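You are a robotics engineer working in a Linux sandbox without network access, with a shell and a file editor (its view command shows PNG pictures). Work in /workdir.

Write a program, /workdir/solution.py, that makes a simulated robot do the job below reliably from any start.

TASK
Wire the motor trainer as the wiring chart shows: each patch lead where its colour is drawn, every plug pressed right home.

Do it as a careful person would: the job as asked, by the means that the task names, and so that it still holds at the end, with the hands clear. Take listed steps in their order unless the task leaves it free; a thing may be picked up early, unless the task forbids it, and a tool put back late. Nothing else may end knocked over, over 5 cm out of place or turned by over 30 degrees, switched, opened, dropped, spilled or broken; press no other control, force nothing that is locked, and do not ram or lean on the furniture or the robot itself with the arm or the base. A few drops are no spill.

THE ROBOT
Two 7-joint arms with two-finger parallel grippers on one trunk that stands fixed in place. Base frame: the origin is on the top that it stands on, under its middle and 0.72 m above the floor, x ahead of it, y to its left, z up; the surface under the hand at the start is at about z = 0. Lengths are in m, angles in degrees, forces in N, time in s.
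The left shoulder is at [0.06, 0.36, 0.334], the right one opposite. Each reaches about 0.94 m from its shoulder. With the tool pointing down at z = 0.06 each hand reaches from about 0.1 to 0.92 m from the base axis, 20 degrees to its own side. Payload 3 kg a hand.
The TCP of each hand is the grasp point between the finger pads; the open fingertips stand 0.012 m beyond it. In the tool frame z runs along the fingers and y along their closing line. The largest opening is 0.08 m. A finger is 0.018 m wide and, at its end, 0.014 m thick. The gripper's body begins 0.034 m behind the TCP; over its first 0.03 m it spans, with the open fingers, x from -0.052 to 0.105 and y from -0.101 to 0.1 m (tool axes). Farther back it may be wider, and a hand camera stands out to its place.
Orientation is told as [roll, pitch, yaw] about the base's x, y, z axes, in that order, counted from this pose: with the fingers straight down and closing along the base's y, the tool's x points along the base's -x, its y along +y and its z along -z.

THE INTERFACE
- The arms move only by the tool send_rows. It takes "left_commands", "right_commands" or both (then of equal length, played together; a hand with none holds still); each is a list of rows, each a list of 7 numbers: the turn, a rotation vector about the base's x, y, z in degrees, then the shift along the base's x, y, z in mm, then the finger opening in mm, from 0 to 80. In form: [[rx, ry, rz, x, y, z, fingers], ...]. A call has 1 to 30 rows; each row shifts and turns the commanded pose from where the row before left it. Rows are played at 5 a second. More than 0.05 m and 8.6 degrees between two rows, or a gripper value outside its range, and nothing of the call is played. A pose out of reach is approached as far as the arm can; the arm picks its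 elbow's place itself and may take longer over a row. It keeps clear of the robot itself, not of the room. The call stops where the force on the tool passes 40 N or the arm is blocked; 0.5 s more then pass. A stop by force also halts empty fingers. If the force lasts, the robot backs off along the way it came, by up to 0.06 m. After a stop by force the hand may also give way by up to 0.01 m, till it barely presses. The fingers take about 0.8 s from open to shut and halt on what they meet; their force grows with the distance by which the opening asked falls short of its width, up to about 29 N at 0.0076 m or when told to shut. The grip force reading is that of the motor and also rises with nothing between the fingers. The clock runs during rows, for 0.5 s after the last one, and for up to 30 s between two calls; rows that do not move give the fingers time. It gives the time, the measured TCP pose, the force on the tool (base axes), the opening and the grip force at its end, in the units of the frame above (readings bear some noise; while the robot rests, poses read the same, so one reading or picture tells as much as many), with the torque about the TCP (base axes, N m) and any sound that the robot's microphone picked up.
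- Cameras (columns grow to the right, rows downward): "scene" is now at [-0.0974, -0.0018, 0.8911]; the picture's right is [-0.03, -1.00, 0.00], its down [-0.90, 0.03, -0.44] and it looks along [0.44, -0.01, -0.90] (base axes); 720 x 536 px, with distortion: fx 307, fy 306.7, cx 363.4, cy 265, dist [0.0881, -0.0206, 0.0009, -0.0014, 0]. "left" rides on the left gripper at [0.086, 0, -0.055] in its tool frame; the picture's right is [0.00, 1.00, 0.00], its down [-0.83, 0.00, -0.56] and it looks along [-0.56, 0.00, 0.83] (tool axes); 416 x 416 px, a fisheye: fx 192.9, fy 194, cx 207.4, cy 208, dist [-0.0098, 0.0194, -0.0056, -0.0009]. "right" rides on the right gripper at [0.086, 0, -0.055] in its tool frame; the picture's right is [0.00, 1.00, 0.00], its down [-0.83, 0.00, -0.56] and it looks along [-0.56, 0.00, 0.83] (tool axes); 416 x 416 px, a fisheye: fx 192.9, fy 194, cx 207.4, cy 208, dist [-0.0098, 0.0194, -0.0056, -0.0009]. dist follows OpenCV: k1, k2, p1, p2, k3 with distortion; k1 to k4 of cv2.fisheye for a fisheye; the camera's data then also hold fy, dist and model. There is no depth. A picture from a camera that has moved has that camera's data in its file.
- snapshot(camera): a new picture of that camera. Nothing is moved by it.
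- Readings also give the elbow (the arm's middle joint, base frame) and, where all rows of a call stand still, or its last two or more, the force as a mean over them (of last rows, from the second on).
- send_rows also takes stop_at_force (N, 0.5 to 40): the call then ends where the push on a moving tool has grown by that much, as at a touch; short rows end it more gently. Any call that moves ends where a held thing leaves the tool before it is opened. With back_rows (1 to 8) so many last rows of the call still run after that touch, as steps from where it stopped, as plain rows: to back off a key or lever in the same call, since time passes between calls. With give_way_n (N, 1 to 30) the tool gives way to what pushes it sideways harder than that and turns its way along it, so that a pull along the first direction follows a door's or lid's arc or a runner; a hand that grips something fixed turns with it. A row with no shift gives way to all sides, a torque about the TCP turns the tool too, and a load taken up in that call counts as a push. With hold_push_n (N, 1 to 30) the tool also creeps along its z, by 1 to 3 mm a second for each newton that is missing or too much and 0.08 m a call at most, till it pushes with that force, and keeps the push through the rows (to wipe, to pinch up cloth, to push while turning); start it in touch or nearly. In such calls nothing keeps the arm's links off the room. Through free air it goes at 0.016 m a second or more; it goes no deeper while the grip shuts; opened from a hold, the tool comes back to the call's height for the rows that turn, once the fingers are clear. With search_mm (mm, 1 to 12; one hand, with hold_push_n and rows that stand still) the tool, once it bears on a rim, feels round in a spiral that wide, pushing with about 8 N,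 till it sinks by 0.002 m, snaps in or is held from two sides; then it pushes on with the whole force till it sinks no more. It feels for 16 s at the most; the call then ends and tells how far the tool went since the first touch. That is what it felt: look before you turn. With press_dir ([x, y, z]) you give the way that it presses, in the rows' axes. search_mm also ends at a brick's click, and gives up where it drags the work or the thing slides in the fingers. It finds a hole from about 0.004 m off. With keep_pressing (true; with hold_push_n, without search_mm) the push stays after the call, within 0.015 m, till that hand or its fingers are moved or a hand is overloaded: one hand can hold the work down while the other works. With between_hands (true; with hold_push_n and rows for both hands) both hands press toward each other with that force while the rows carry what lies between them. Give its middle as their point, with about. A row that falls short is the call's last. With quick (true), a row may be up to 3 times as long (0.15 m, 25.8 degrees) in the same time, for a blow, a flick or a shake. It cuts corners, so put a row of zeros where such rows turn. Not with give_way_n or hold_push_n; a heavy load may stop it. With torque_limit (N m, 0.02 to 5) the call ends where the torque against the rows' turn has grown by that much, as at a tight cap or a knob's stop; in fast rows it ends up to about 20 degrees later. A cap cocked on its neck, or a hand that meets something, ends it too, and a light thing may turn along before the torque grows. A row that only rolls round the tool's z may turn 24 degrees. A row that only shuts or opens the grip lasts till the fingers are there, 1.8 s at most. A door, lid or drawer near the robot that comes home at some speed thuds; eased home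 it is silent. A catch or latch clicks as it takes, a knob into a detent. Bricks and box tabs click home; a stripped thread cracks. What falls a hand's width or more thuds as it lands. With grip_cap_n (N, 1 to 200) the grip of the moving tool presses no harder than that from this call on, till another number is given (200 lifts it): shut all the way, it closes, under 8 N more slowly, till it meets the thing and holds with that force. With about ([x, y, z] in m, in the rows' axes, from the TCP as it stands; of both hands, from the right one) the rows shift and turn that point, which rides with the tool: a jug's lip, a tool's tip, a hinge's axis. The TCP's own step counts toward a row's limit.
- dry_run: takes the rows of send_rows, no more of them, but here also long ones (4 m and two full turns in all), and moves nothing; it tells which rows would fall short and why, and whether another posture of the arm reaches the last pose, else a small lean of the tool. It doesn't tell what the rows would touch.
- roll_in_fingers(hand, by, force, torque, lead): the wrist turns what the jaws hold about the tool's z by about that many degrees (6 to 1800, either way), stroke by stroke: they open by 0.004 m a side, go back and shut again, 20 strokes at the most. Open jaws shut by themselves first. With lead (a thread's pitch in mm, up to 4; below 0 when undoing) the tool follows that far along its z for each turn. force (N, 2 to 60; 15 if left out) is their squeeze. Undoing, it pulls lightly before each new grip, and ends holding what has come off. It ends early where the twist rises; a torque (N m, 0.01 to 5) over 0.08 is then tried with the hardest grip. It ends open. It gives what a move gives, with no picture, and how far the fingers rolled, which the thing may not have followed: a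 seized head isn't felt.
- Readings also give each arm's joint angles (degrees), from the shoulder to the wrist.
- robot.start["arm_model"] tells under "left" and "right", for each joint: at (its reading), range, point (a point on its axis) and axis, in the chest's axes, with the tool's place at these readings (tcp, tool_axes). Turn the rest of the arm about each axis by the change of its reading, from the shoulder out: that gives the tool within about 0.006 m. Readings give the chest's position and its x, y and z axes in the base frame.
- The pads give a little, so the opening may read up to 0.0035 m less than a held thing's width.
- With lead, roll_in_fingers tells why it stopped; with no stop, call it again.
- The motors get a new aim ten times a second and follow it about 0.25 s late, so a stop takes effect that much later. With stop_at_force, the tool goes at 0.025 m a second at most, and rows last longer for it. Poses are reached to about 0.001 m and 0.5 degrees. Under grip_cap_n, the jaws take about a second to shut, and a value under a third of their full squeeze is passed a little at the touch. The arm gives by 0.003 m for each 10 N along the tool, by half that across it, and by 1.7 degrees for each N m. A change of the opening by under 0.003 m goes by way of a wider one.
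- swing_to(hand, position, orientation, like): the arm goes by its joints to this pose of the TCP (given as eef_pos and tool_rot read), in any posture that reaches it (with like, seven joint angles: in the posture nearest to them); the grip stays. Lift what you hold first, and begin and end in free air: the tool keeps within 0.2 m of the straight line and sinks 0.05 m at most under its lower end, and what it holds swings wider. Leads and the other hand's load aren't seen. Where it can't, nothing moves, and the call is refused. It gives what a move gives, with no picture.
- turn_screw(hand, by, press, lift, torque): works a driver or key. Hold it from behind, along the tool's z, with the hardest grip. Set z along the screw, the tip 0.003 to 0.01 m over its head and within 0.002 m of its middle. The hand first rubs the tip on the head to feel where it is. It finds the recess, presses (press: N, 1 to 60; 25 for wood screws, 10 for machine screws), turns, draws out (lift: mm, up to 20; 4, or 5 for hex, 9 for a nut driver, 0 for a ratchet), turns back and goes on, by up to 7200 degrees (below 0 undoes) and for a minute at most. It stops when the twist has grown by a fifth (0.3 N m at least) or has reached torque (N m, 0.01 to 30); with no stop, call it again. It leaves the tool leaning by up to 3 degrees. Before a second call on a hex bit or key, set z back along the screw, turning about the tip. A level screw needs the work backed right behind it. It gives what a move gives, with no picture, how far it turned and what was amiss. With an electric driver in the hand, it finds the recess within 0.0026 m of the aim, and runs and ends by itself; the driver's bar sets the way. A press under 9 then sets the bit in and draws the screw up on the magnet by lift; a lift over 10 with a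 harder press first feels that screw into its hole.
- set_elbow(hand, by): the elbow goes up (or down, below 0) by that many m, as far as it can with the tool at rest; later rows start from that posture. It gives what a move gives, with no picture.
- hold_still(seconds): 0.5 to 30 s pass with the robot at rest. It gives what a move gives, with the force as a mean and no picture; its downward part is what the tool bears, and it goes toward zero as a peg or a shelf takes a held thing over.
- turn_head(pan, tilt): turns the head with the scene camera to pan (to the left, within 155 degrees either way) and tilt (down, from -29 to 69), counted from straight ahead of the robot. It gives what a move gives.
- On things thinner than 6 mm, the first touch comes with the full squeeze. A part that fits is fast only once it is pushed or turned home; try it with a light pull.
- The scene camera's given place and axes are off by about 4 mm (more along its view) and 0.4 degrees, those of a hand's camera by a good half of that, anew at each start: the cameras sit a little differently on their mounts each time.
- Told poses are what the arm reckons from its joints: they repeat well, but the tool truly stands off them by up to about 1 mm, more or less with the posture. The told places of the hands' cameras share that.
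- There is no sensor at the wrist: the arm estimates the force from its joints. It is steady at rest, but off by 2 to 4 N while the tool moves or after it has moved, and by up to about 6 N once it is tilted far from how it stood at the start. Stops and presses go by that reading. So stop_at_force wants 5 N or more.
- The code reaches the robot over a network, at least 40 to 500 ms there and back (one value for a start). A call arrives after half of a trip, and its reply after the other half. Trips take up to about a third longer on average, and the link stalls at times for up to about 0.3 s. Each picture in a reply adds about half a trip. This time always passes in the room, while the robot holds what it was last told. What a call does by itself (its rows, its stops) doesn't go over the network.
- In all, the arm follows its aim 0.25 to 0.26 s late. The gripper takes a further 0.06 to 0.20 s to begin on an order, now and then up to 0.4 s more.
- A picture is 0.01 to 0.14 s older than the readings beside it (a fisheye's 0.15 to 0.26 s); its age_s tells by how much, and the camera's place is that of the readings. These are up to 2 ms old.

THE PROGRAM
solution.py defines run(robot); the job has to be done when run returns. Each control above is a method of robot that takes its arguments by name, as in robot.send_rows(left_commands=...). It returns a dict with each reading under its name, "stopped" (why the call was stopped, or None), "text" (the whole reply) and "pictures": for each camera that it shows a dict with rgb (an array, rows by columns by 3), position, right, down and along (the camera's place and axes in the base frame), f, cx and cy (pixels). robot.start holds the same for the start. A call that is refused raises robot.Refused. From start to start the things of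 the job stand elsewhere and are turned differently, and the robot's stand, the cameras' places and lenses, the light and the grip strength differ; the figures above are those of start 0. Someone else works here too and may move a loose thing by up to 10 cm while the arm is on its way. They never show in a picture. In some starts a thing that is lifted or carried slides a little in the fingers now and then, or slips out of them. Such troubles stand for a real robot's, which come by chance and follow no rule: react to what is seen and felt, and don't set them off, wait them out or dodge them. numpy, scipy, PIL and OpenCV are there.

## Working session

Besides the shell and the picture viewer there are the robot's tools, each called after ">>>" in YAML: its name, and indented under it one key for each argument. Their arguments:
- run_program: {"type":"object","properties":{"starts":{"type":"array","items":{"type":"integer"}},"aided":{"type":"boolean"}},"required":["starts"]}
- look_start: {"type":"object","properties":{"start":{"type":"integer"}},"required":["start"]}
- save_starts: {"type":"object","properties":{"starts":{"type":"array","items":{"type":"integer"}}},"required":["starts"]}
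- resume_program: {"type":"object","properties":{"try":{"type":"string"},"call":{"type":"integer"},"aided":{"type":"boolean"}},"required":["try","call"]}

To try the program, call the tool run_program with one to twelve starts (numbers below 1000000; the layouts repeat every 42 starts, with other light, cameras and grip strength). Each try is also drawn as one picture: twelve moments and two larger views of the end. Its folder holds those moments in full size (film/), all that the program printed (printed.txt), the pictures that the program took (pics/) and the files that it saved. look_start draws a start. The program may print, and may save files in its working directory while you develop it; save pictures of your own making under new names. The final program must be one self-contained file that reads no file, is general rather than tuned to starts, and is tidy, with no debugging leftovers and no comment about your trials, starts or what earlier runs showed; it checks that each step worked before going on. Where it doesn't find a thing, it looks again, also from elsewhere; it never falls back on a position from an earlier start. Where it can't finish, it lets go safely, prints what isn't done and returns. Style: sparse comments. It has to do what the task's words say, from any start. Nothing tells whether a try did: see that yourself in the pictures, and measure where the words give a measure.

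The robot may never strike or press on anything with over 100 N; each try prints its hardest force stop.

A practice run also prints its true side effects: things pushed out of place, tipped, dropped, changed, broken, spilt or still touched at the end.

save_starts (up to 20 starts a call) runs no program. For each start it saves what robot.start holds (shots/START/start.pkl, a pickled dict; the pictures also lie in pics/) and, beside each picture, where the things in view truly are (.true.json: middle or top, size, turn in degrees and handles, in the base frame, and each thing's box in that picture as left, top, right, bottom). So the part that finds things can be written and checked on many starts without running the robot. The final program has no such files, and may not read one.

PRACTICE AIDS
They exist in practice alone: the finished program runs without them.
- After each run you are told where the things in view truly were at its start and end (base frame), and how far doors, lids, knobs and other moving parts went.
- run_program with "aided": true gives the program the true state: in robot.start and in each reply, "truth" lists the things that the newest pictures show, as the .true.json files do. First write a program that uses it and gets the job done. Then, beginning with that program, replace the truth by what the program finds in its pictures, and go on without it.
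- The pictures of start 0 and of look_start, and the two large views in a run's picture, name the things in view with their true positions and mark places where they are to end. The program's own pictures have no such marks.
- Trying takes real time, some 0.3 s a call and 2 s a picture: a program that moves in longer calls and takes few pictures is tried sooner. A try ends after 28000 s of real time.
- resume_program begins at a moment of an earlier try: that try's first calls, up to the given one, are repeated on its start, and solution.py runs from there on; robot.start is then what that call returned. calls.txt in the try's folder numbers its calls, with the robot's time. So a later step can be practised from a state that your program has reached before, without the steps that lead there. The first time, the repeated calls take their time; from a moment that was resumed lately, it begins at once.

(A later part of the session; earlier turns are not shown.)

```bash
cd /workdir && sed -n 1,470p src/d_task.py
```

```text
PARKED = np.radians([25, -20, -90, 103, -18, 82, 0])
HOLD = 0.021
CELL = 0.0015
Grasp = namedtuple("Grasp", "cost hand q p R gap down plug")


def holding(held, face, pin, side):
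    """The tool pose that puts a held plug at (face, pin), with the fingers closing along `side`."""
    R = frame(pin, side) @ frame(held.pin, Y).T
    return face - R @ held.face, R


def moved(plug, p, R):
    return Plug(p + R @ plug.face, R @ plug.pin, plug.score)


def relative(plug, p, R):
    return Plug((plug.face - p) @ R, plug.pin @ R, plug.score)


def finger_corners(gap):
    return np.array([(x, s * y, 0.012) for x in (-0.009, 0.009) for s in (-1, 1) for y in (gap / 2, gap / 2 + 0.014)])


UPRIGHT = Plug(HOLD * Z, Z)


class Job(Mover):
    def __init__(self, robot):
        super().__init__(robot)
        self.cameras = {name: Camera() for name in ("scene", *HANDS)}
        self.wiring = {}
        self.trainer_for = {}
        self.loose = {colour: [] for colour in COLOURS}
        self.ground = None
        self.strewn = {}
        self.views = []
        self.held = {}
        self.width = {}
        self.missed = []
        self.tries = Counter()
        self.misses = Counter()
        self.doubtful = set()

    # Looking

    def view_of(self, picture, name):
        arms = [self.arms[h].spheres(self.joints(h)[None], self.gap(h)) for h in HANDS]
        robot = np.concatenate([centres[0] for centres, _ in arms]), np.concatenate([radii for _, radii in arms])
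        return View(picture, self.cameras[name], robot).survey(self.room)

    def look(self, name):
        reply = self.robot.snapshot(camera=name)
        self.listen(reply)
        return self.view_of(reply["pictures"][name], name)

    def parked(self, hand):
        return norm(self.pose(hand)[0] - self.arms[hand].fk(PARKED[None])[0][0]) < 0.02

    def park(self, hand):
        if not self.parked(hand):
            self.swing(hand, PARKED, floor=0.2)

    def look_from(self, hand, q):
        self.park(OTHER[hand])
        self.swing(hand, q, floor=0.17)
        self.settle(hand)
        return self.look(hand)

    def viewpoint(self, target, away=0.24, along=-Z, earlier=()):
        """A hand and a posture from which its camera sees the target well, and not as it was seen before."""
        poses, costs = [], []
        for _ in range(300):
            sight = unit(along + np.r_[self.rng.normal(size=2) * 0.35, 0])
            R = frame(sight, heading(self.rng.uniform(0, 360))) @ turn(Y, self.rng.uniform(0, 28))
            eye = target - away * sight
            while self.room.trainer_distance(eye - R @ EYE) < (0.09 if self.room.filled else 0.04):
                eye -= 0.01 * sight
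            if self.room.distance(target + np.linspace(0.2, 1, 10)[:, None] * (eye - target)).min() > 0.003:
                repeat = max([0] + [1 - norm(unit(target - view.position) - sight) / 0.5 for view in earlier])
                poses.append((eye - R @ EYE, R))
                costs.append(8 * (1 - sight @ unit(along)) + 2 * (1 + R[2, 2]) + 0.4 * R[0, 0] + 3 * repeat
                             + 20 * (norm(eye - target) - away))
        order = np.argsort(costs)
        for batch in (order[:10], order[10:40], order[40:120]):
            best = (np.inf, None, None)
            for hand in HANDS if len(batch) else ():
                Q, cost = self.postures(hand, [poses[i] for i in batch], other=PARKED)
                cost += np.array(costs)[batch] + 0.5 * self.parked(hand)
                if cost.min() < best[0]:
                    best = (cost.min(), hand, Q[cost.argmin()])
            if best[1]:
                return best[1:]
        raise Trouble("no place to look from")

    def study(self):
        """Finds the trainer and the chart, reads the chart and measures the cameras on the sockets."""
        room = self.room
        view = self.view_of(self.robot.start["pictures"]["scene"], "scene")
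        for head in (None, None, (0, 60), (10, 52), (-10, 66)):
            room.trainer = find_trainer(view)
            if room.trainer is not None:
                learn_white(view, room)
            room.chart = find_chart(view)
            if self.parked("left") and room.trainer is not None and room.chart is not None:
                self.wiring = read_chart(view.survey(room), room.chart)
                if self.wiring:
                    break
            for hand in HANDS:
                if room.chart is None:
                    self.shift(hand, Z * max(0.36 - self.pose(hand)[0][2], 0))
                self.park(hand)
            if head:
                self.now = self.robot.turn_head(pan=head[0], tilt=head[1])
            view = self.look("scene")
        else:
            raise Trouble("the trainer or its chart could not be made out")
        for hand in HANDS:
            self.measure_camera(hand)
        room.trainer = np.mean(list(self.trainer_for.values()), 0)
        x, y, _ = room.trainer
        self.ground = flat_grid(np.arange(0.04, x + 0.26, CELL), y + np.arange(-0.46, 0.4, CELL), 0.003)
        self.ground[room.trainer_distance(self.ground) < 0, 2] += SOCKET_TOP
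        self.strewn = {colour: np.zeros(self.ground.shape[:2], bool) for colour in COLOURS}
        for side in (1, -1):
            self.views = self.views[-1:]
            self.survey(room.on_trainer((-0.06, 0.23 * side), 0), away=0.27)
            for colour in COLOURS:
                if len(self.loose[colour]) < 2:
                    self.loose[colour] += self.search(colour, self.loose[colour])

    def measure_camera(self, hand):
        side = 1 if hand == "left" else -1
        views = []
        for yaw, pitch, height in ((0, 20, 0.17), (-60 * side, 20, 0.15), (0, 0, 0.15), (80 * side, 20, 0.15),
                                   (30, 10, 0.2), (-30, 10, 0.2), (0, 25, 0.14)):
            poses = []
            for change in (0, 15, -15, 30, -30):
                R = turn(Z, self.room.trainer[2] + yaw + change) @ turn(Y, pitch) @ DOWN
                for back in (0.01 + 0.002 * (20 - pitch), -0.02):
                    poses.append((self.room.on_trainer((0, 0), height) - back * unit(R[:, 0] * [1, 1, 0]), R))
            Q, cost = self.postures(hand, poses, other=PARKED)
            cost += 0.15 * np.arange(len(poses))
            if np.isfinite(cost.min()):
                views.append(self.look_from(hand, Q[cost.argmin()]))
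            if len(views) >= 4:
                seen = find_trainer(views[0])
                pose = calibrate(views, self.room.trainer if seen is None else seen)
                if pose is not None:
                    self.room.trainer = self.trainer_for[hand] = pose
                    learn_white(views[0], self.room)
                    self.views = [views[0].survey(self.room)]
                    return
        raise Trouble(f"the {hand} camera does not show the sockets")

    def survey(self, target, **options):
        view = self.look_from(*self.viewpoint(target, earlier=self.views, **options))
        self.views = self.views[-2:] + [view]
        self.note_cords(view)

    def note_cords(self, view):
        """Marks where each colour lies. Black cannot be told from the trainer's print and dark sides."""
        near = norm(self.ground - view.position) < 0.36
        near[near] = view.sees(self.ground[near], 0.004)
        for colour in COLOURS:
            marks = np.zeros(near.shape, np.uint8)
            marks[near] = view.read(view.likeness(colour), self.ground[near]) > (0.1 if colour == "black" else -0.3)
            if colour == "black":
                marks[self.room.trainer_distance(self.ground) < 0.012] = 0
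            _, parts, stats, _ = cv2.connectedComponentsWithStats(marks)
            lead = stats[:, cv2.CC_STAT_AREA] > (70 if colour == "black" else 8)
            lead[parts[cv2.distanceTransform(marks, cv2.DIST_L2, 3) > 7]] = False
            self.strewn[colour][near] = (lead[parts] & (marks > 0))[near]

    def inspect(self):
        """Looks at the sockets from three sides and notes which hold their plugs. Returns those not known before."""
        views, known = [], set(self.room.filled)
        for along in ((0.25, -0.75, -1), (0.7, 0, -1), (0.25, 0.75, -1)):
            with suppress(Trouble):
                place = self.viewpoint(self.room.on_trainer((0, 0)), 0.24, np.array(along), views)
                views.append(self.look_from(*place))
        heights, self.jolted = np.arange(0, 0.009, 0.001), False
        for colour, names in self.wiring.items():
            for name in names:
                socket = self.room.socket(name)
                clues = [(v, v.likeness(colour)) for v in views if unit(v.position - socket)[2] < 0.93]
                if clues:
                    total, most = plug_evidence(clues, socket + heights[:, None] * Z, np.tile(-Z, (len(heights), 1)))
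                    fit = (total / (most + 0.2)).max()
                    note(name, colour, round(fit, 2), total.argmax(), round(most[0], 2))
                    if fit < -0.1:
                        self.room.filled.pop(name, None)
                    elif fit > 0.25:
                        self.room.filled[name] = colour
        self.views = views
        return set(self.room.filled) - known

    def seated(self, colour):
        return [name for name in self.wiring[colour] if name in self.room.filled]

    def cord_length(self, colour):
        return max(CORD, 2.25 * norm(np.subtract(*(SOCKETS[name] for name in self.wiring[colour]))))

    def hanging(self, colour):
        """The height at which a lead is carried with its other plug hanging clear of everything."""
        return self.cord_length(colour) + 0.17

    def search(self, colour, known=()):
        seated = [Plug(self.room.socket(name), -Z) for name in self.seated(colour)]
        known = [*known, *seated]

        def within(P):
            away = self.room.trainer_distance(P)
            ok = (np.abs(self.room.in_trainer_frame(P)[:, 1] + 0.01) < 0.43) & (away < np.where(P[:, 2] < 0.03, 0.45, 0.09))
            for plug in known:
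                ok &= norm(P - plug.middle) < self.cord_length(colour) + 0.06
            return ok

        return find_plugs(self.views, colour, self.room, within, 2 - len(known), known)

    def locate(self, colour):
        """Looks for a lead's loose plugs, first where they were last seen and then all round."""
        seated = self.seated(colour)
        places = [self.room.on_trainer(xy, z) for xy, z in (
            ((-0.03, 0.22), 0), ((-0.03, -0.22), 0), ((0, 0), 0.04), ((-0.17, 0), 0), ((0.08, 0.2), 0),
            ((0.08, -0.2), 0), ((-0.12, 0.35), 0), ((-0.1, -0.33), 0))]
        marks = self.ground[self.strewn[colour]]
        if self.loose[colour]:
            last = np.mean([plug.middle for plug in self.loose[colour]], 0) * [1, 1, 0]
        else:
            last = np.median(marks, 0) if len(marks) else places[0]
        if seated:
            socket = self.room.socket(seated[0]) * [1, 1, 0]
            last = socket + unit(last - socket) * min(norm(last - socket), 0.85 * self.cord_length(colour))
        found = []
        for target in [last, last] + sorted(places, key=lambda place: norm(place - last)):
            if found:
                target = found[0].middle
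            try:
                self.survey(target)
            except Trouble:
                continue
            before, found = found, self.search(colour)
            if any(norm(a.middle - b.middle) < 0.015 for a, b in product(found, before)):
                break
        self.loose[colour] = found
        return found

    def lies_on(self, upper, lower):
        """Looks closely at where two leads meet, if they do. The lower one shows in more pieces."""
        near = cv2.dilate(self.strewn[lower].astype(np.uint8), np.ones((7, 7), np.uint8)) > 0
        contact = self.ground[near & self.strewn[upper]]
        if len(contact) > 2:
            with suppress(Trouble):
                middle = contact[norm(contact - contact.mean(0)).argmin()]
                view = self.look_from(*self.viewpoint(middle, away=0.14))
                note("CROSS", upper, pieces_by(view, upper, lower), lower, pieces_by(view, lower, upper))
                return pieces_by(view, lower, upper) > pieces_by(view, upper, lower)
        return False

    # Picking up

    def grasp_poses(self, colour, plug, towing):
        """Ways to take a plug from the side that leave room for the fingers, with their costs."""
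        u = plug.pin
        if not towing and u[2] < -0.4 and min(plug.at(PIN)[2], self.room.trainer_distance(plug.at(PIN))) < 0.012:
            return []
        downward = frame(u, -Z if abs(u[2]) < 0.97 else X)[:, 0]
        rolls = [0] if plug.at(0.01)[2] < 0.009 else [0, 15, -15, 35, -35, 60, -60, 90, -90]
        if towing:
            styles = list(product((1, -1), (0, -12, -24, -36, 12, 24, 36, 48)))
        else:
            styles = [(1, lean) for lean in (0, -10, -20, -32, 6, 12, 20)] + [(-1, lean) for lean in (-8, -18, -32)]
        rows = []
        for roll, (way, lean), bite in product(rolls, styles, (0.007, 0.0054, 0.0044, 0.0036, 0.003)):
            down = turn(u, roll) @ downward
            c, s = np.cos(np.radians(lean)), np.sin(np.radians(lean))
            R = frame(c * down + s * u, way * u)
            lowest = plug.face + (bite - 0.012 * c - 0.009 * abs(s)) * down
            spots = [(0.003 + 0.009 * c - 0.012 * s + (bite + RADIUS) * max(s / c, 0), (0.022, 0.015, 0.01))]
            spots += [(along - 0.009 * s, (0.024, 0.017)) for along in (-0.006, -0.02) if towing]
            cost = abs(lean) / 25 + abs(roll) / 60 + (0.007 - bite) * 100 + (0 if towing or way > 0 else 0.5)
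            rows += [(cost + (gaps[0] - gap) * 50 + 0.4 * (towing and along > 0), lowest + along * u, R, gap, down)
                     for along, gaps in spots for gap in gaps]
        others = [other.at(np.arange(0.012, -0.03, -0.004)) for plugs in self.loose.values() for other in plugs
                  if 0.006 < norm(other.middle - plug.middle) < 0.1]
        others = np.concatenate(others + [np.full((1, 3), 9.0)])
        cords = self.ground[np.any([self.strewn[c] & (c != colour and not self.seated(c)) for c in COLOURS], 0)]
        cords = cords[norm(cords - plug.face) < 0.06]
        shapes = {gap: (hand_spheres(gap)[FINGERS], finger_corners(gap)) for gap in {row[3] for row in rows}}
        cost, p, R, gap = (np.array([row[i] for row in rows]) for i in range(4))
        balls, corners = (np.array([shapes[g][i] for g in gap]) for i in range(2))
        P, tips = (p[:, None] + a[..., :3] @ np.swapaxes(R, 1, 2) for a in (balls, corners))
        floor = np.minimum(tips[..., 2], self.room.trainer_distance(tips)).min(1)
        free = (self.room.distance(P) - balls[..., 3]).min(1)
        beside = (norm(P[:, :, None] - others).min(2) - balls[..., 3] - RADIUS).min(1)
        local = np.abs((cords - p[:, None]) @ R)
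        caught = ((local[..., 0] < 0.01) & (local[..., 1] < gap[:, None] / 2 + 0.014) & (local[..., 2] < 0.014)).sum(1)
        cost += np.maximum(0.003 - beside, 0) * 200 + 2 * ramp(caught, 2, 12)
        for point in self.missed:
            cost += 2.5 * (norm(p - point) < 0.009)
        cost[(floor < 0.0007) | (free < 0.0012) | (beside < -0.001)] = np.inf
        best = {}
        for i in np.argsort(cost)[:np.isfinite(cost).sum()]:
            best.setdefault(R[i].tobytes(), (cost[i], *rows[i][1:]))
        return list(best.values())

    def plan_grasp(self, colour, plug, hands, towing=False):
        options = self.grasp_poses(colour, plug, towing)[:24]
        best = None
        for hand in hands if options else ():
            Q, costs = self.postures(hand, [o[1:3] for o in options], gap=0.022, other=PARKED)
            costs += [o[0] for o in options]
            for i in np.argsort(costs)[:np.isfinite(costs).sum()]:
                _, p, R, gap, down = options[i]
                q = self.follow(hand, Q[i], p - 0.06 * down, R)
                if q is not None and self.clearance(hand, q[None], gap, PARKED)[0] > 0.003:
                    if best is None or costs[i] < best.cost:
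                        best = Grasp(costs[i], hand, q, p, R, gap, down, plug)
                    break
        return best

    def aim_at(self, colour, grasp, towing):
        """Takes a last look from just above the plug and corrects the grasp."""
        hand = grasp.hand
        for _ in range(3):
            self.go_above(grasp)
            self.settle(hand)
            view = self.look(hand)
            clues = [(v, v.likeness(colour)) for v in self.views[-2:] + [view]]
            plug = fit_plug(clues, grasp.plug, self.room)
            total, most = plug_evidence(clues[-1:], plug.face[None], plug.pin[None])
            if total[0] < (0.3 if colour == "black" else 0.45) * max(most[0], 0.5):
                self.views = [view]
                self.loose[colour] = self.search(colour)
                if not self.loose[colour]:
                    raise Trouble(f"the {colour} plug is not where it was")
                plug = min(self.loose[colour], key=lambda p: norm(p.face - grasp.plug.face))
            self.loose[colour] = [p for p in self.loose[colour] if norm(p.middle - plug.middle) > 0.01] + [plug]
            before, grasp = grasp, self.plan_grasp(colour, plug, [hand], towing)
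            if grasp is None:
                self.missed.append(before.p)
                raise Trouble(f"no room to take the {colour} plug")
            if norm(grasp.p - before.p) < 0.015 and np.abs(grasp.q - before.q)[3:].max() < 0.5:
                return grasp
        self.go_above(grasp)
        return grasp

    def go_above(self, grasp):
        self.park(OTHER[grasp.hand])
        if abs(self.opening[grasp.hand] - grasp.gap) > 0.001:
            self.grip(grasp.hand, grasp.gap)
        self.swing(grasp.hand, grasp.q, floor=0.17)

    def pick(self, colour, grasp, height, by_cord=False):
        hand, plug = grasp.hand, grasp.plug
        self.views = []
        self.missed.append(grasp.p)
        self.line(hand, grasp.p - 0.022 * grasp.down, grasp.R, grasp.gap)
        if self.line(hand, grasp.p, stop_at_force=7):
            if norm(self.pose(hand)[0] - grasp.p) > 0.0037:
                raise Trouble(f"the fingers met something beside the {colour} plug")
            self.shift(hand, -0.0004 * grasp.down)
        width = self.width[hand] = self.grip(hand, 0)
        held = relative(plug, *self.pose(hand))
        by_pin = held.face @ held.pin < -0.005
        least, most = (0.001, 0.0052) if by_cord else (0.0022, 0.0052) if by_pin else (0.008, 0.0135)
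        if not least < width < most:
            raise Trouble(f"the {colour} plug was missed")
        self.missed.pop()
        self.loose[colour] = [other for other in self.loose[colour] if other is not plug]
        self.held[hand] = Plug(held.face * [1, 0, 1], unit(held.pin * [1, 0, 1]))
        self.shift(hand, -0.04 * grasp.down)
        self.rise(hand, height)
        self.check_hold(hand)

    def drag_by_cord(self, colour):
        """Draws a lead whose plugs cannot be taken to a better place, by the cord next to one of them."""
        marks = self.ground[self.strewn[colour]]
        target = np.median(marks, 0) if len(marks) > 60 else self.room.on_trainer((0, 0))
        if self.loose[colour]:
            target = self.rng.choice([plug.at(-0.08) for plug in self.loose[colour]])
        self.views = []
        for _ in range(3):
            self.survey(target, away=0.22)
        found = self.search(colour)
        if len(found) > len(self.loose[colour]):
            self.loose[colour] = found
            return
        grasps = [self.plan_grasp(colour, piece, HANDS) for piece in find_cord(self.views, colour, self.room, self.rng)]
        if not any(grasps):
            raise Trouble(f"the {colour} lead cannot be taken anywhere")
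        ends = np.array([plug.face for plug in self.loose[colour]] or [target])
        grasp = min(filter(None, grasps), key=lambda grasp: grasp.cost + 20 * norm(ends - grasp.p).min())
        self.go_above(grasp)
        self.pick(colour, grasp, 0.14, by_cord=True)
        held, end = self.held[grasp.hand], (ends[norm(ends - grasp.p).argmin()] - grasp.p) @ grasp.R
        way = np.sign(end @ held.pin) * held.pin
        self.held[grasp.hand] = Plug(held.at(0.012) + min(norm(end), 0.08) * way, way)
        self.loose[colour] = []
        self.put_down(colour, grasp.hand)
        self.shed(grasp.hand)

    def check_hold(self, hand):
        if self.gap(hand) < 0.001:
            del self.held[hand]
            raise Trouble("a plug slipped out of the fingers")
        if abs(self.gap(hand) - self.width[hand]) > 0.002:
            raise Trouble("a plug slid in the fingers")

    # Laying down

    def tether(self, colour):
        """The point that the far end of the cord is tied to, and how far from it a hand may go."""
        if self.seated(colour):
            return dict(anchor=self.room.socket(self.seated(colour)[0]) + 0.045 * Z,
                        reach=self.cord_length(colour) - 0.04)
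        return {}

    def good_places(self, colour, places, ahead=0.03):
        """Of pairs of a cost and a lying plug, yields the plugs that are clear of things and easy to take."""
        cords = np.any([self.strewn[c] for c in COLOURS if c != colour], 0)
        free = cv2.distanceTransform((~cords).astype(np.uint8), cv2.DIST_L2, 3) * CELL
        ranked = []
        for cost, plug in places:
            P = plug.at(np.arange(ahead, -0.05, -0.01))
            if self.room.on_bench(P) and self.room.distance(P).min() > 0.03:
                i, j = np.round((P - self.ground[0, 0])[:, :2] / CELL).astype(int).T
                ranked.append((cost + 3 * ramp(free[i, j], 0.035, 0.005).mean(), plug))
        ranked = sorted(ranked, key=lambda pair: pair[0])
        for first in range(0, 100, 20):
            grasps = [(cost, self.plan_grasp(colour, plug, HANDS)) for cost, plug in ranked[first:first + 20]]
            rated = [(cost + grasp.cost, grasp.plug) for cost, grasp in grasps if grasp]
            yield from (plug for _, plug in sorted(rated, key=lambda pair: pair[0]))

    def put_down(self, colour, hand):
        """Lays the held plug where it is easy to take by its pin."""
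        held, tether = self.held[hand], self.tether(colour)
        here = moved(held, *self.pose(hand))
        root = tether["anchor"] if tether else self.loose[colour][0].at(-BODY) if self.loose[colour] else here.at(-0.15)
        places = []
        for _ in range(500):
            way = heading(self.rng.uniform(0, 360))
            away = self.rng.uniform(0.1, self.cord_length(colour) - (0.06 if tether else -0.12))
            face, bend = root * [1, 1, 0] + away * way + RADIUS * Z, self.rng.uniform(-60, 60)
            plug = Plug(face, turn(Z, bend) @ way)
            cramped = ramp(norm((face - self.arms[hand].points[1])[:2]), 0.38, 0.28)
            across = not tether and self.room.trainer_distance(np.linspace(here.face * [1, 1, 0], face, 8)).min() < 0
            effort = 4 * norm(face - here.face) + (bend / 60) ** 2 + 0.3 * norm(plug.pin - here.pin)
            outlying = ramp(abs(self.room.in_trainer_frame(face)[1]), 0.28, 0.38)
            places.append((effort + cramped + across + outlying, plug))
        for place in self.good_places(colour, places):
            side = np.cross(Z, place.pin)
            poses = [holding(held, place.face, turn(side, dip) @ place.pin, sign * side)
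                     for dip in sorted(range(-90, 91, 15), key=abs) for sign in (1, -1)]
            p, R = next((pose for pose in poses if pose[1][2, 2] < -0.8), min(poses, key=lambda pose: pose[1][2, 2]))
            ends = np.r_[finger_corners(0.02), held.at(np.array([PIN, 0, -BODY]))] @ R.T + p
            p = p + Z * (0.002 - (ends[:, 2] - np.r_[[0] * 8, 0.002, RADIUS, RADIUS]).min())
            (q,), (cost,) = self.postures(hand, [(p, R)], gap=0.02, other=PARKED)
            height = max(self.pose(hand)[0][2] * (not tether), 0.12)
            descent = [(p + t * (height - p[2]) * Z, R) for t in (1, 0.75, 0.5, 0.25, 0)]
            q = self.lead_in(hand, descent, q, gap=0.02) if np.isfinite(cost) else None
            if q is not None and self.travel(hand, q, floor=height - 0.05, **tether):
                self.line(hand, p + 0.015 * Z, R)
                self.line(hand, p, stop_at_force=7)
                self.loose[colour].append(place)
                self.let_go(hand, 0.14)
                return
```

```bash
cd /workdir && sed -n 470,925p src/d_task.py
```

```text
                return
        raise Trouble(f"no place to lay the {colour} plug")

    def trail(self, colour, hand, socket):
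        """Lets the hanging plug down beside the trainer and draws it straight on the way to the socket."""
        target, length = self.room.socket(socket) * [1, 1, 0], self.cord_length(colour)
        places = []
        for yaw, away in product(range(0, 360, 10), (0.19, 0.21, 0.23)):
            plug = Plug(target + away * heading(yaw) + RADIUS * Z, heading(yaw))
            way = target + SOCKET_TOP * Z + np.arange(0.01, 0.15, 0.02)[:, None] * plug.pin
            crowded = sum(ramp(norm(self.room.socket(name) - way).min(), 0.04, 0.015)
                          for name in NAMES if name != socket)
            near = ramp(self.room.trainer_distance(plug.at(-BODY - CONE)), 0.1, 0.04)
            if self.room.distance(plug.at(0.09)) > 0.03:
                places.append((10 * (away - 0.19) + 1.5 * near + crowded, plug))
        for place in self.good_places(colour, places, ahead=0.07):
            away = norm((place.face - target)[:2])
            low = np.sqrt(max((length - 0.04) ** 2 - away ** 2, 0.125 ** 2))
            steps = ((away + 0.065, self.hanging(colour)), (away + 0.065, length + 0.05), (away + 0.04, length - 0.06),
                     (away - 0.08, low), (0, low), (0, 0.136))
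            points = [target + d * place.pin + z * Z for d, z in steps]
            outward = np.cross(points[0] - self.arms[hand].points[1], Z)
            for lean, (R, q) in product((0, 30), self.plan_insertion(hand, socket, place.pin)):
                poses = [(p, turn(outward, lean * share) @ R) for p, share in zip(points, (1, 0.8, 0.5, 0, 0, 0))]
                q = self.lead_in(hand, poses, q)
                if q is not None and self.travel(hand, q, floor=self.hanging(colour) - 0.06):
                    self.check_hold(hand)
                    self.through(hand, poses[1:], step=0.018)
                    self.loose[colour] = [place]
                    return R
        return self.go_over(hand, socket, floor=0.12)

    # Handing over

    def taking_way(self, plug, R, roll):
        """Poses that lead to the body of a plug held by the tool R: to look, to close in, to grip.

        The hand comes slantwise, with its camera uppermost, so that the cord runs out
        between the fingers at the back and is not folded against the plug.
        """
        poses, slant = [], 0.027 * ramp(plug.pin @ R[:, 2], 0.36, 0.14)
        for angle, back, over in ((90 * np.sign(roll), 0.065, 0.015), (roll, 0.06, slant), (roll, 0, 0)):
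            tool = frame(plug.pin, turn(plug.pin, angle) @ R[:, 2])
            poses.append((plug.at(-HOLD - back) + over * tool[:, 0], tool))
        return poses

    def taking_roll(self, giver):
        """The turn about the plug that leaves room between the hands."""
        own, other, rooms = hand_spheres(0.004), hand_spheres(0.026), {}
        for roll in (135, 150):
            p, R = self.taking_way(self.held[giver], np.eye(3), roll)[-1]
            apart = norm((p + other[:, :3] @ R.T)[:, None] - own[:, :3]) - other[:, 3:] - own[:, 3]
            rooms[roll] = min(apart[~FINGERS].min(), apart[:, ~FINGERS].min(), 0.012)
        return max(rooms, key=rooms.get)

    def plan_meeting(self, colour, giver):
        """Postures in which the giver shows the plug's rear end to the other hand."""
        taker, rng, tether = OTHER[giver], self.rng, self.tether(colour)
        length, held, roll = self.cord_length(colour), self.held[giver], self.taking_roll(giver)
        dip = 44 + 0.5 * np.degrees(np.arcsin(held.pin[2]))
        floor = 0.12 if tether else self.hanging(colour) - 0.08
        for _ in range(6):
            options = []
            while len(options) < 200:
                if tether:
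                    face = tether["anchor"] + rng.uniform((-0.08, -0.14, 0.06), (0.16, 0.14, 0.15))
                else:
                    face = self.room.on_trainer((0, 0), floor + 0.06) + rng.uniform((0, -0.08, 0), (0.09, 0.08, 0.04))
                way = turn(Z, (90 if giver == "left" else -90) + rng.uniform(-45, 45))
                way = way @ turn(Y, dip + rng.uniform(-13, 13)) @ turn(X, rng.uniform(-30, 30))
                plug = Plug(face, way[:, 0])
                if tether and norm(plug.at(-0.07) - tether["anchor"]) > length - 0.09:
                    continue
                give = min((holding(held, face, plug.pin, s * way[:, 1]) for s in (1, -1)), key=lambda pose: pose[1][2, 2])
                sign = rng.choice((1, -1))
                takes = self.taking_way(plug, give[1], sign * roll)[::-1]
                fall = unit(tether["anchor"] - plug.at(-0.06)) - Z if tether else -Z
                cost = 5 * (1 + frame(plug.pin, fall)[:, 0] @ takes[0][1][:, 0])
                for hand, (p, R) in ((giver, give), (taker, takes[0])):
                    wrist = p - 0.3 * R[:, 2]
                    cost += 15 * max(0.38 - norm(wrist - self.arms[hand].points[1]), 0) + 1 + R[2, 2]
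                    cost += 20 * max(0.12 - self.room.distance(np.array([wrist, p - 0.07 * R[:, 2]])).min(), 0)
                options.append((cost, give, takes, sign))
            options = sorted(options, key=lambda option: option[0])[:45]
            Q, cost = self.postures(giver, [o[1] for o in options], other=PARKED)
            Q2, cost2 = self.postures(taker, [o[2][0] for o in options], gap=0.026, other=False)
            cost += cost2 + [0.5 * o[0] for o in options]
            for i in np.argsort(cost)[:np.isfinite(cost).sum()]:
                _, (p, R), takes, sign = options[i]
                path, back = self.trace(taker, Q2[i], takes[1:]), self.follow(giver, Q[i], p - 0.06 * R[:, 2], R)
                if path is not None and back is not None and self.clearance(taker, path, 0.026, Q[i], True).min() > 0.008:
                    if self.route(giver, Q[i], floor, **tether) and self.route(taker, path[-1], 0.17, gap=0.026, other=Q[i]):
                        return Q[i], floor, path[-1], sign * roll
        raise Trouble("no place for the hands to meet")

    def see_in_hand(self, view, colour, hand):
        """Where the plug sits in a hand that holds its pin. The pads keep it in the tool's middle plane."""
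        held, (p, R) = self.held[hand], self.pose(hand)
        view.dark[:] = 0
        clues, across = [(view, view.likeness(colour))], np.cross(held.pin, Y)

        def unpack(x):
            U = np.cos(x[:, 2:]) * held.pin + np.sin(x[:, 2:]) * across
            return p + (held.at(0.01) + (x[:, :1] - 0.01) * U + x[:, 1:2] * np.cross(U, Y)) @ R.T, U @ R.T

        for spread in np.array([(0.003, 0.003, 0.25), (0.004, 0.005, 1.2)]):
            def score(x, blur):
                return plug_evidence(clues, *unpack(x), blur)[0] - 0.01 * ((x / spread) ** 2).sum(1)

            x, _ = climb(lambda x: score(x, 0.002), np.zeros(3), spread, 6, 300)
            x, _ = climb(lambda x: score(x, 0), x, (0.001, 0.001, 0.08), 7, 80)
            F, U = unpack(x[None])
            total, most = plug_evidence(clues, F, U)
            note("in hand", x, total[0] / max(most[0], 0.3))
            if total[0] > 0.35 * max(most[0], 0.3):
                self.held[hand] = relative(Plug(F[0], U[0]), p, R)
                if abs(x[2]) > 0.45:
                    raise Trouble(f"the {colour} plug has turned in the fingers")
                return Plug(F[0], U[0])
        raise Trouble(f"the {colour} plug is not to be seen in the hand")

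    def hand_over(self, colour, giver):
        taker = OTHER[giver]
        q, floor, ready, roll = self.plan_meeting(colour, giver)
        self.swing(giver, q, floor=floor, **self.tether(colour))
        self.check_hold(giver)
        self.grip(taker, 0.026)
        self.swing(taker, ready, floor=0.17)
        self.settle(taker)
        self.check_hold(giver)
        plug = self.see_in_hand(self.look(taker), colour, giver)
        note("roll", roll)
        _, (near, R), (p, _) = self.taking_way(plug, self.pose(giver)[1], roll)
        self.line(taker, near, R)
        self.line(taker, (near + p) / 2)
        if self.line(taker, p, stop_at_force=8):
            raise Trouble("the hands met something")
        self.width[taker] = self.grip(taker, 0)
        if not 0.009 < self.width[taker] < 0.0128:
            raise Trouble(f"the {colour} plug was not taken over")
        self.held[taker] = UPRIGHT
        del self.held[giver]
        self.grip(giver, 0.022)
        self.ease(giver, -0.06 * self.aim[giver][1][:, 2])
        if not self.travel(giver, PARKED, floor=0.2):
            self.withdraw(giver)
        self.check_hold(taker)

    # Plugging in

    def plan_insertion(self, hand, socket, cord=np.zeros(3)):
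        """Turns of the tool that suit a socket, best first, each with the posture high over it."""
        poses = [holding(UPRIGHT, self.room.socket(socket), -Z, heading(yaw)) for yaw in range(0, 360, 15)]
        for near in (self.joints(hand), PARKED):
            Q, cost = self.postures(hand, poses, near, gap=0.02, other=PARKED, skip=socket)
            cost += [1.5 * R[:, 0] @ cord for _, R in poses]
            plans = [(poses[i][1], self.follow(hand, Q[i], poses[i][0] + 0.08 * Z, poses[i][1]))
                     for i in np.argsort(cost)[:min(np.isfinite(cost).sum(), 6)]]
            plans = [plan for plan in plans if plan[1] is not None]
            if plans:
                break
        return plans

    def room_to_feel(self, socket, points, R):
        """Whether the fingers keep clear of other plugs with the TCP at these points."""
        fingers = hand_spheres(0.011)[FINGERS]
        return (self.room.distance(points[:, None] + fingers[:, :3] @ R.T, socket) - fingers[:, 3]).min(1) > 0.002

    def feel_home(self, hand, socket, R):
        """Where the TCP stands when the held plug is right home. The pin feels that height on the bare face."""
        home = self.home(hand, socket, R)
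        self.line(hand, home + (PIN + 0.012) * Z, R, rest=1)
        view = self.look(hand)
        _, saturation, value = view.shade()
        ring = np.array([heading(angle) for angle in range(0, 360, 20)])
        spots = self.room.socket(socket) + 0.014 * ring[:, None] + 0.005 * ring
        bare = view.read(value - 2 * saturation, spots).min(1)
        bare += 3 * self.room_to_feel(socket, home + PIN * Z + 0.014 * ring, R)
        heights = []
        for _ in range(2):
            way = ring[bare.argmax()]
            bare -= ring @ way > 0.5
            self.line(hand, home + 0.014 * way + (PIN + 0.012) * Z)
            if not self.shift(hand, -0.022 * Z, step=0.0015, stop_at_force=6):
                raise Trouble("the held plug does not reach the trainer")
            heights.append(self.pose(hand)[0][2] - PIN_FELT)
            self.shift(hand, 0.008 * Z)
        note("felt", np.array(heights) - home[2])
        if abs(min(heights) - home[2]) > 0.0055:
            raise Trouble("the plug has shifted in the fingers")
        return np.r_[home[:2], min(heights)]

    def press(self, hand, home):
        """Presses down until the plug bears, feeling for the hole if need be. Tells whether it went right home."""
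        self.line(hand, home + (PIN + 0.005) * Z)
        self.line(hand, home - 0.011 * Z, step=0.002, stop_at_force=15)
        heard = self.now["text"]
        note("short", self.pose(hand)[0] - home, "snap" in heard)
        if self.pose(hand)[0][2] > home[2] + 0.01:
            self.send(hand, [[0] * 7] * 3, hold_push_n=14, search_mm=5, press_dir=[0, 0, -1])
            self.aim[hand] = self.pose(hand)
            heard += self.now["text"]
            note("short", self.pose(hand)[0] - home, "snap" in heard)
        if 0.0006 < self.pose(hand)[0][2] - home[2] < 0.01:
            self.line(hand, np.r_[self.pose(hand)[0][:2], home[2] - 0.011], step=0.002, stop_at_force=15)
            heard += self.now["text"]
            note("short", self.pose(hand)[0] - home, "snap" in heard)
        if "snap" in heard and abs(self.pose(hand)[0][2] - home[2]) < 0.0012:
            return True
        self.pull(hand, np.r_[self.pose(hand)[0][:2], home[2] + PIN + 0.003])
        return False

    def pull(self, hand, p):
        """Draws the held plug out of its socket; the pop that this makes is no cause for alarm."""
        jolted = self.jolted
        self.line(hand, p, step=0.006)
        self.jolted = jolted

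    def sweep(self, hand, socket, home, radius):
        """Draws the held plug's pin round a socket to push cords off it."""
        over, R = home + PIN * Z, self.aim[hand][1]
        points = [over]
        for angle in range(0, 600, 20):
            ray = over + np.linspace(0, radius * min(angle / 200, 1), 12)[:, None] * heading(angle)
            points.append(ray[max(np.cumprod(self.room_to_feel(socket, ray, R)).sum() - 1, 0)])
        self.through(hand, [(p, R) for p in (*points, over + 0.003 * Z)], step=0.008)

    def home(self, hand, socket, R):
        """Where the TCP stands when the plug that it holds is right home."""
        face = place_layout(self.trainer_for[hand])[NAMES.index(socket)]
        return np.r_[face[:2], SOCKET_TOP] - R @ UPRIGHT.face

    def go_over(self, hand, socket, cord=np.zeros(3), **limits):
        for R, q in self.plan_insertion(hand, socket, cord):
            if self.travel(hand, q, **limits):
                return R
        raise Trouble(f"no room over socket {socket}")

    def draw_in(self, colour, hand, socket):
        """Comes to the socket from beyond the lead's other plug, so that the slack trails behind the hand."""
        limits = dict(floor=0.12, **self.tether(colour))
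        over = self.room.socket(socket) * [1, 1, 0] + 0.136 * Z
        span = (limits["anchor"] - over) * [1, 1, 0]
        for (R, q), beyond in product(self.plan_insertion(hand, socket, unit(span))[:3], (0.08, 0.05)):
            q = self.lead_in(hand, [(over + t * (span + beyond * unit(span)), R) for t in (1, 0.5, 0)], q)
            if q is not None and self.travel(hand, q, **limits):
                self.line(hand, over, R, step=0.015)
                return R
        return self.go_over(hand, socket, unit(span), **limits)

    def insert(self, colour, hand, socket):
        """Plugs in the held plug. Where a cord keeps it from going home, that is swept aside."""
        limits = dict(floor=0.12, **self.tether(colour))
        R = (self.draw_in if self.seated(colour) else self.trail)(colour, hand, socket)
        for _ in range(3):
            for radius in (0, 0.018, 0.03):
                self.check_hold(hand)
                home = self.feel_home(hand, socket, R)
                if radius:
                    self.sweep(hand, socket, home, radius)
                    note(self.look(hand) and "")
                if self.press(hand, home):
                    self.room.filled[socket] = colour
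                    self.doubtful.discard(socket)
                    self.tries[colour] = 0
                    return self.let_go(hand, self.loop_height(colour), aside=0.03 * R[:, 0])
            self.rise(hand, 0.15)
            R = self.go_over(hand, socket, R[:, 0], **limits)
        raise Trouble(f"the {colour} plug did not go into socket {socket}")

    def take_seated(self, socket):
        """Grips the plug in a socket and returns the hand that holds it. Each miss brings another way to come at it."""
        hands = [hand for hand in HANDS[::1 if SOCKETS[socket][1] > 0 else -1] if self.plan_insertion(hand, socket)]
        if not hands:
            raise Trouble(f"no room over socket {socket}")
        misses = self.misses[socket]
        self.misses[socket] += 1
        hand = hands[misses // 2 % len(hands)]
        cord = sum(self.room.socket(name) - self.room.socket(socket) for name in self.wiring[self.room.filled[socket]])
        self.park(OTHER[hand])
        self.grip(hand, 0.026 if misses else 0.02)
        home = self.home(hand, socket, self.go_over(hand, socket, turn(Z, 65 * misses) @ unit(cord), floor=0.17))
        self.line(hand, home + 0.04 * Z)
        self.line(hand, home + 0.002 * Z, stop_at_force=11)
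        if self.pose(hand)[0][2] > home[2] + 0.009:
            raise Trouble(f"the fingers met something over socket {socket}")
        self.width[hand] = self.grip(hand, 0)
        if self.width[hand] < 0.006:
            del self.room.filled[socket]
        if not 0.009 < self.width[hand] < 0.0135:
            raise Trouble(f"the plug in socket {socket} was missed")
        self.misses[socket] = misses
        return hand

    def press_again(self, socket):
        hand = self.take_seated(socket)
        height = self.pose(hand)[0][2]
        self.shift(hand, -0.024 * Z, step=0.003, stop_at_force=15)
        if self.pose(hand)[0][2] > height - 0.006:
            self.doubtful.remove(socket)
        self.let_go(hand, self.loop_height(self.room.filled[socket]), aside=0.03 * self.aim[hand][1][:, 0])

    def plug_anew(self, socket):
        """Pulls a plug out and puts it in again, so that the lead's loose plug comes to lie elsewhere."""
        hand = self.take_seated(socket)
        self.pull(hand, self.pose(hand)[0] + 0.03 * Z)
        colour = self.room.filled.pop(socket)
        self.held[hand], self.loose[colour] = UPRIGHT, []
        self.rise(hand, self.hanging(colour))
        self.insert(colour, hand, socket)

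    def loop_height(self, colour):
        """The height over which the fingers cannot catch in a plugged lead."""
        return 0.13 + self.cord_length(colour) / 2

    def let_go(self, hand, height, aside=np.zeros(3)):
        self.held.pop(hand, None)
        self.aim[hand] = self.pose(hand)
        self.grip(hand, 0.02)
        self.ease(hand, 0.025 * Z)
        if aside.any() and self.way_is_free(hand, 0.035 * Z + aside):
            self.ease(hand, 0.035 * Z + aside)
        self.rise(hand, height, gently=True)
        self.settle(hand)
        self.views = [self.look(hand)]

    # The whole job

    def seat_plug(self, colour):
        plugs, seated = self.loose[colour], self.seated(colour)
        note(colour, [(p.face, p.pin, round(p.score, 2)) for p in plugs])
        free = [name for name in self.wiring[colour] if name not in self.room.filled]
        options = []
        for plug in plugs:
            socket = min(free, key=lambda name: norm(self.room.socket(name) - plug.face) - 3 * abs(SOCKETS[name][1]))
            grasp = self.plan_grasp(colour, plug, [hand for hand in HANDS if self.plan_insertion(OTHER[hand], socket)])
            options += [(grasp.cost, grasp, socket)] if grasp else []
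        if min([np.inf] + [option[0] for option in options]) > 3:
            grasps = [self.plan_grasp(colour, plug, HANDS, towing=True) for plug in plugs]
            options += [(grasp.cost + 2, grasp, None) for grasp in grasps if grasp]
        cost, grasp, socket = min(options, key=lambda option: option[0], default=(np.inf, None, None))
        note("cost", cost, socket)
        self.tries[colour] += 1
        if grasp is None or self.tries[colour] % 4 == 0 or (seated and cost > 7):
            return self.plug_anew(seated[0]) if seated else self.drag_by_cord(colour)
        grasp = self.aim_at(colour, grasp, towing=socket is None)
        self.pick(colour, grasp, 0.11 if seated or socket is None else self.hanging(colour))
        if socket is None:
            return self.put_down(colour, grasp.hand)
        self.hand_over(colour, grasp.hand)
        self.insert(colour, OTHER[grasp.hand], socket)

    def withdraw(self, hand):
        """Opens a hand, backs it away and parks it, as far as that can be done."""
        self.held.pop(hand, None)
        if self.parked(hand):
            return
        self.aim[hand] = p, R = self.pose(hand)
        if self.opening[hand] == 0:
            self.grip(hand, self.gap(hand) + 0.008)
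        for way in (-R[:, 2], Z - R[:, 2], Z):
            q = self.follow(hand, self.joints(hand), p + 0.05 * unit(way), R)
            if q is not None and np.diff(self.clearance(hand, np.array([self.joints(hand), q])))[0] > -0.002:
                with suppress(Trouble):
                    self.ease(hand, 0.05 * unit(way))
                    break
        for height in (0.3, 0.35, 0.4):
            with suppress(Trouble):
                self.rise(hand, height, gently=True)
                self.grip(hand, 0.079)
                return self.park(hand)
        with suppress(Trouble):
            self.shift(hand, Z * max(0.42 - self.pose(hand)[0][2], 0), stop_at_force=35)
            self.hop(hand, PARKED, anyhow=True)

    def recover(self, colour):
        """Frees the hands after a step has failed."""
        for hand in sorted(HANDS, key=lambda h: h in self.held):
            if hand in self.held and self.gap(hand) > 0.001:
                self.aim[hand] = self.pose(hand)
                with suppress(Trouble):
                    self.put_down(colour, hand)
                    self.shed(hand)
            self.withdraw(hand)
        self.views = []

    def urgency(self, colour):
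        """Lower for the lead that should be seen to sooner."""
        if self.seated(colour):
            return 0.3 * self.tries[colour] - 1
        places = [plug.face for plug in self.loose[colour]]
        away = self.room.trainer_distance(np.array(places)).mean() if places else 0.5
        return away + 2 * self.cord_length(colour) + 0.15 * self.tries[colour]

    def choose(self, todo):
        """Locates the most urgent lead or, where others lie across it, the uppermost of them."""
        colour, passed = min(todo, key=self.urgency), []
        while colour:
            passed.append(colour)
            self.locate(colour)
            others = [c for c in todo if c not in passed and self.tries[c] < 6]
            colour = next((c for c in others if self.lies_on(c, colour)), None)
        return passed[-1]

    def attempt(self, colour, step, *arguments):
        try:
            step(*arguments)
        except Trouble as trouble:
            print(trouble)
            self.recover(colour)

    def work(self):
        self.study()
        note(self.wiring, self.room.trainer, self.room.chart, {c: len(p) for c, p in self.loose.items()})
        pressed, checked = Counter(), False
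        for _ in range(120):
            if self.jolted:
                self.doubtful |= self.inspect() | set(self.room.filled)
            todo = [colour for colour in COLOURS if len(self.seated(colour)) < 2 and self.tries[colour] < 10]
            unsure = [name for name in self.room.filled if name in self.doubtful and pressed[name] < 5]
            if todo:
                colour, checked = self.choose(todo), False
                self.attempt(colour, self.seat_plug, colour)
            elif unsure:
                name, checked = min(unsure, key=pressed.__getitem__), False
                pressed[name] += 1
                self.attempt(self.room.filled[name], self.press_again, name)
            elif checked:
                break
            else:
                self.doubtful |= self.inspect()
                checked = True

    def finish(self):
        for hand in HANDS:
            self.withdraw(hand)
        note(self.look("scene") and "")
        if not self.wiring:
            print("Not done: no lead is plugged in.")
        for colour, names in (self.wiring or {}).items():
            if len(self.seated(colour)) < 2:
                print(f"Not done: the {colour} lead does not join {names[0]} and {names[1]}.")
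        for name in self.doubtful & set(self.room.filled):
            print(f"Not done: the plug in socket {name} may not be right home.")


def run(robot):
    job = Job(robot)
    try:
        job.work()
    except Trouble as trouble:
        print(trouble)
    job.finish()
```

```bash
cd /workdir && cat dev.py t45.py ed.py lg.py tb.sh tr.sh; ls runs | tail -30
```

```text
class Spy:
    """Development only: logs every call."""
    def __init__(self, robot):
        self.r = robot; self.start = robot.start; self.Refused = robot.Refused
        self.log = []; self.last = robot.start; self.n = 0; self.job = None; self.states = {}
        self.out = open('trace.txt', 'w')
        import time; self.time = time; self.t0 = time.time()
    def note(self, *a):
        with np.printoptions(precision=4, suppress=True, linewidth=300, legacy='1.25'):
            print('[%d %.0fs %.0fr]' % (self.n, self.last.get('clock', 0), self.time.time() - self.t0), *a, file=self.out); self.out.flush()
    def keep(self):
        import pickle, zlib
        def plain(v):
            if isinstance(v, (Plug, Room, Arm, Camera)): return ('@', type(v).__name__, {k: plain(x) for k, x in v.__dict__.items() if k != 'grid'})
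            if isinstance(v, dict): return {k: plain(x) for k, x in v.items() if k not in ('pictures', 'truth')}
            if isinstance(v, list): return [plain(x) for x in v]
            return v
        self.states[self.n] = zlib.compress(pickle.dumps({k: plain(v) for k, v in self.job.__dict__.items() if k not in ('robot', 'views', 'ground', 'study', 'routes', 'search')}))
    def __getattr__(self, name):
        def call(**k):
            import sys
            f = sys._getframe(1); names = []
            while f and f.f_code.co_name not in ('run', 'work'): names.append(f.f_code.co_name); f = f.f_back
            tag = '>'.join(n for n in names[::-1] if n not in ('seat_plug', 'look', 'send', 'look_from', 'shift', '_seat', 'wire', 'attempt', '_study', 'hop', 'play', '_insp'))
            try: r = getattr(self.r, name)(**k)
            except self.Refused as e:
                self.keep(); self.note('REFUSED', name, tag, str(e)[:300], k if name == 'swing_to' else ''); raise
            self.n += 1
            if name == 'snapshot':
                self.keep()
                self.log.append((tag, k['camera'], dict(pictures=r['pictures'], n=self.n)))
                self.note('snap', len(self.log) - 1, k['camera'], tag)
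            else:
                self.last = r
                h = k.get('hand') or ('left' if 'left_commands' in k else 'right')
                heard = [l for l in r['text'].split('\n') if 'heard' in l]
                self.note('   ', tag, h[0], r[h + '_eef_pos'], [round(a) for a in r[h + '_tool_rot']], 'F', r[h + '_ft_force'], 'gap', r[h + '_finger_gap'], *heard, (r['stopped'] or '')[:90], *[l[:200] for l in r['text'].split('\n') if 'short' in l or 'reach' in l])
            return r
        return call
    def save(self):
        import pickle
        self.keep()
        pickle.dump(self.log, open('log.pkl', 'wb')); pickle.dump(self.states, open('states.pkl', 'wb'))


def revive(blob):
    import pickle, zlib
    def back(v):
        if isinstance(v, tuple) and len(v) == 3 and isinstance(v[0], str) and v[0] == '@':
            o = globals()[v[1]].__new__(globals()[v[1]]); o.__dict__.update(back(v[2]))
            if v[1] == 'Camera': o.grid = None
            return o
        if isinstance(v, dict): return {k: back(x) for k, x in v.items()}
        if isinstance(v, list): return [back(x) for x in v]
        return v
    d = back(pickle.loads(zlib.decompress(blob)))
    class R: start = dict(d['now'], arm_model=None)
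    job = Job.__new__(Job)
    real = Mover.__init__; Mover.__init__ = lambda s, r: None
    Job.__init__(job, None); Mover.__init__ = real
    job.barred = {h: [] for h in HANDS}; job.jolted = False; job.routes = {}; job.__dict__.update(d); job.views = []; job.tries = Counter(job.tries)
    if job.room.trainer is not None and job.strewn:
        x, y, _ = job.room.trainer
        job.ground = flat_grid(np.arange(0.04, 0.62, CELL), np.arange(-0.44, 0.52, CELL), 0.003)
        if job.ground.shape[:2] != job.strewn['red'].shape: job.ground = flat_grid(np.arange(0.04, x + 0.26, CELL), y + np.arange(-0.46, 0.4, CELL), 0.003)
        job.ground[job.room.trainer_distance(job.ground) < 0, 2] += SOCKET_TOP
    return job


RESUME = None
LIMIT = 999
CAP = 3600
CLOSE = False
FORCE = FIRST = None
class Stop(BaseException): pass
_seat0 = Job.seat_plug
def _seat(self, *a, **k):
    global LIMIT, FORCE
    LIMIT -= 1
    if LIMIT < 0 or self.now.get('clock', 0) > CAP: raise Stop()
    if isinstance(self.robot, Spy): self.robot.keep(); note('=====', *a)
    if FORCE:
        f, FORCE = FORCE, None
        return f(self)
    return _seat0(self, *a, **k)
Job.seat_plug = _seat
_trouble = Trouble.__init__
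def _tr(self, *a):
    _trouble(self, *a)
    if 'SPY' in globals(): SPY.note('TROUBLE', *a); SPY.states.setdefault(SPY.n, None) or SPY.keep()
Trouble.__init__ = _tr
def run(robot):
    global note, SPY
    SPY = spy = Spy(robot); note = spy.note
    try:
        if RESUME:
            import base64
            spy.job = job = revive(base64.b64decode(RESUME[1])); job.robot = spy; spy.n = RESUME[0]
            job.study = lambda: None
            job.study = type('S', (), {'__call__': lambda s: job.__dict__.pop('study')})()
        else: spy.job = job = Job(spy)
        if FIRST: FIRST(job); raise Stop()
        job.work(); job.finish()
    except Stop: pass
    except Exception:
        import traceback; spy.note(traceback.format_exc()); print(traceback.format_exc()[-300:])
    spy.save()

SHAKE = False
_inspect = Job.inspect
def _insp(self):
    global SHAKE
    r = _inspect(self)
    if SHAKE and len(self.room.filled) == 12:
        SHAKE = False; return set(self.room.filled)
    return r
Job.inspect = _insp
import pickle,glob,sys,cv2,numpy as np
from grid import grid
for kind,fn in (('drag','v/a.png'),('recover','v/b.png')):
    ims=[];lb=[]
    for d in sorted(glob.glob('runs/'+sys.argv[1]+'_*')):
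        L=pickle.load(open(d+'/log.pkl','rb'))
        for i,(t,c,r) in enumerate(L):
            if t.endswith('put_down>let_go') and kind in t and i+1<len(L):
                for k in (0,1):
                    ims.append(cv2.resize(L[i+k][2]['pictures'][c]['rgb'][40:360,48:368,::-1],(208,208),interpolation=cv2.INTER_AREA)); lb.append(f"{d[14:]} {r['n']}" if k==0 else '')
    print(kind,len(ims)//2); grid(ims,8,fn,1,lb)
# helper: replace a whole method / text in src files
import re
def rep(f,old,new):
    s=open('src/'+f).read(); assert s.count(old)==1,(s.count(old),old); open('src/'+f,'w').write(s.replace(old,new))
def method(f,name,new):
    s=open('src/'+f).read(); m=re.search(r'^( *)def %s\('%name,s,re.M); ind=m.group(1)
    e=re.compile(r'\n\n+(?= {0,%d}\S)'%len(ind)).search(s,m.end()); end=e.start()+1 if e else len(s)
    new=new.strip('\n')+'\n' if new.strip() else ''
    if not new: end=e.end()
    open('src/'+f,'w').write(s[:m.start()]+new+s[end:])
# lg.py "run:n1,n2.. run2:n.." ncols scale : first snapshot at or after each call number
import sys,pickle,numpy as np
from grid import *
ims=[];lb=[]
for part in sys.argv[1].split():
    run,ns=part.split(':'); L=pickle.load(open('runs/'+run.replace('_','_start')+'/log.pkl','rb'))
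    for n in ns.split(','):
        t,c,r=next((l for l in L if l[2]['n']>=int(n)),L[-1])[:3]; im=r['pictures'][c]['rgb'][...,::-1]
        if c=='scene': im=cv2.resize(im[60:340,220:500],(416,416),interpolation=cv2.INTER_CUBIC)
        ims.append(im); lb.append(f"{run} {r['n']} {t} {c[0]}")
grid(ims,int(sys.argv[2]) if len(sys.argv)>2 else 4,'v/a.png',float(sys.argv[3]) if len(sys.argv)>3 else 1,lb)
#!/bin/sh
# tb.sh RUN : troubles with their context
for d in runs/$1_start*; do echo "== ${d##*start}: $(grep -c ===== $d/trace.txt) steps"; awk '/=====/{c=$NF} /passed its limit/{print "   40N", $1, $4, $5} /TROUBLE/{split(prev,a," "); sub(/ [0-9]*s [0-9]*r\] TROUBLE/,"]"); print c, $0, "<", a[4]} !/TROUBLE/{prev=$0}' $d/trace.txt | head -${2:-12} | cut -c1-110; done
#!/bin/sh
# tr.sh RUN from to : compact trace
awk -v a=${2:-0} -v b=${3:-99999} '{n=substr($1,2)+0; if (substr($1,1,1)!="[" || (n>=a && n<=b)) print}' $1/trace.txt | grep -v -e 'settle' -e '>park>' -e '^  ' -e "^\[[^]]*\] {" | sed -e 's/ [0-9]*r\]/]/' -e 's/    */ /g' -e 's/array//g' -e 's/stopped in row.*hand): //' | cut -c1-${4:-170}
034_start26
035_start26
036_start26
037_start26
038_start17
038_start28
038_start29
038_start31
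038_start32
038_start33
039_start34
039_start35
039_start36
039_start37
039_start39
039_start43
039_start50
040_start37
041_start0
041_start1
041_start2
041_start35
041_start37
041_start4
042_start0
042_start1
042_start2
042_start35
042_start37
042_start4
```

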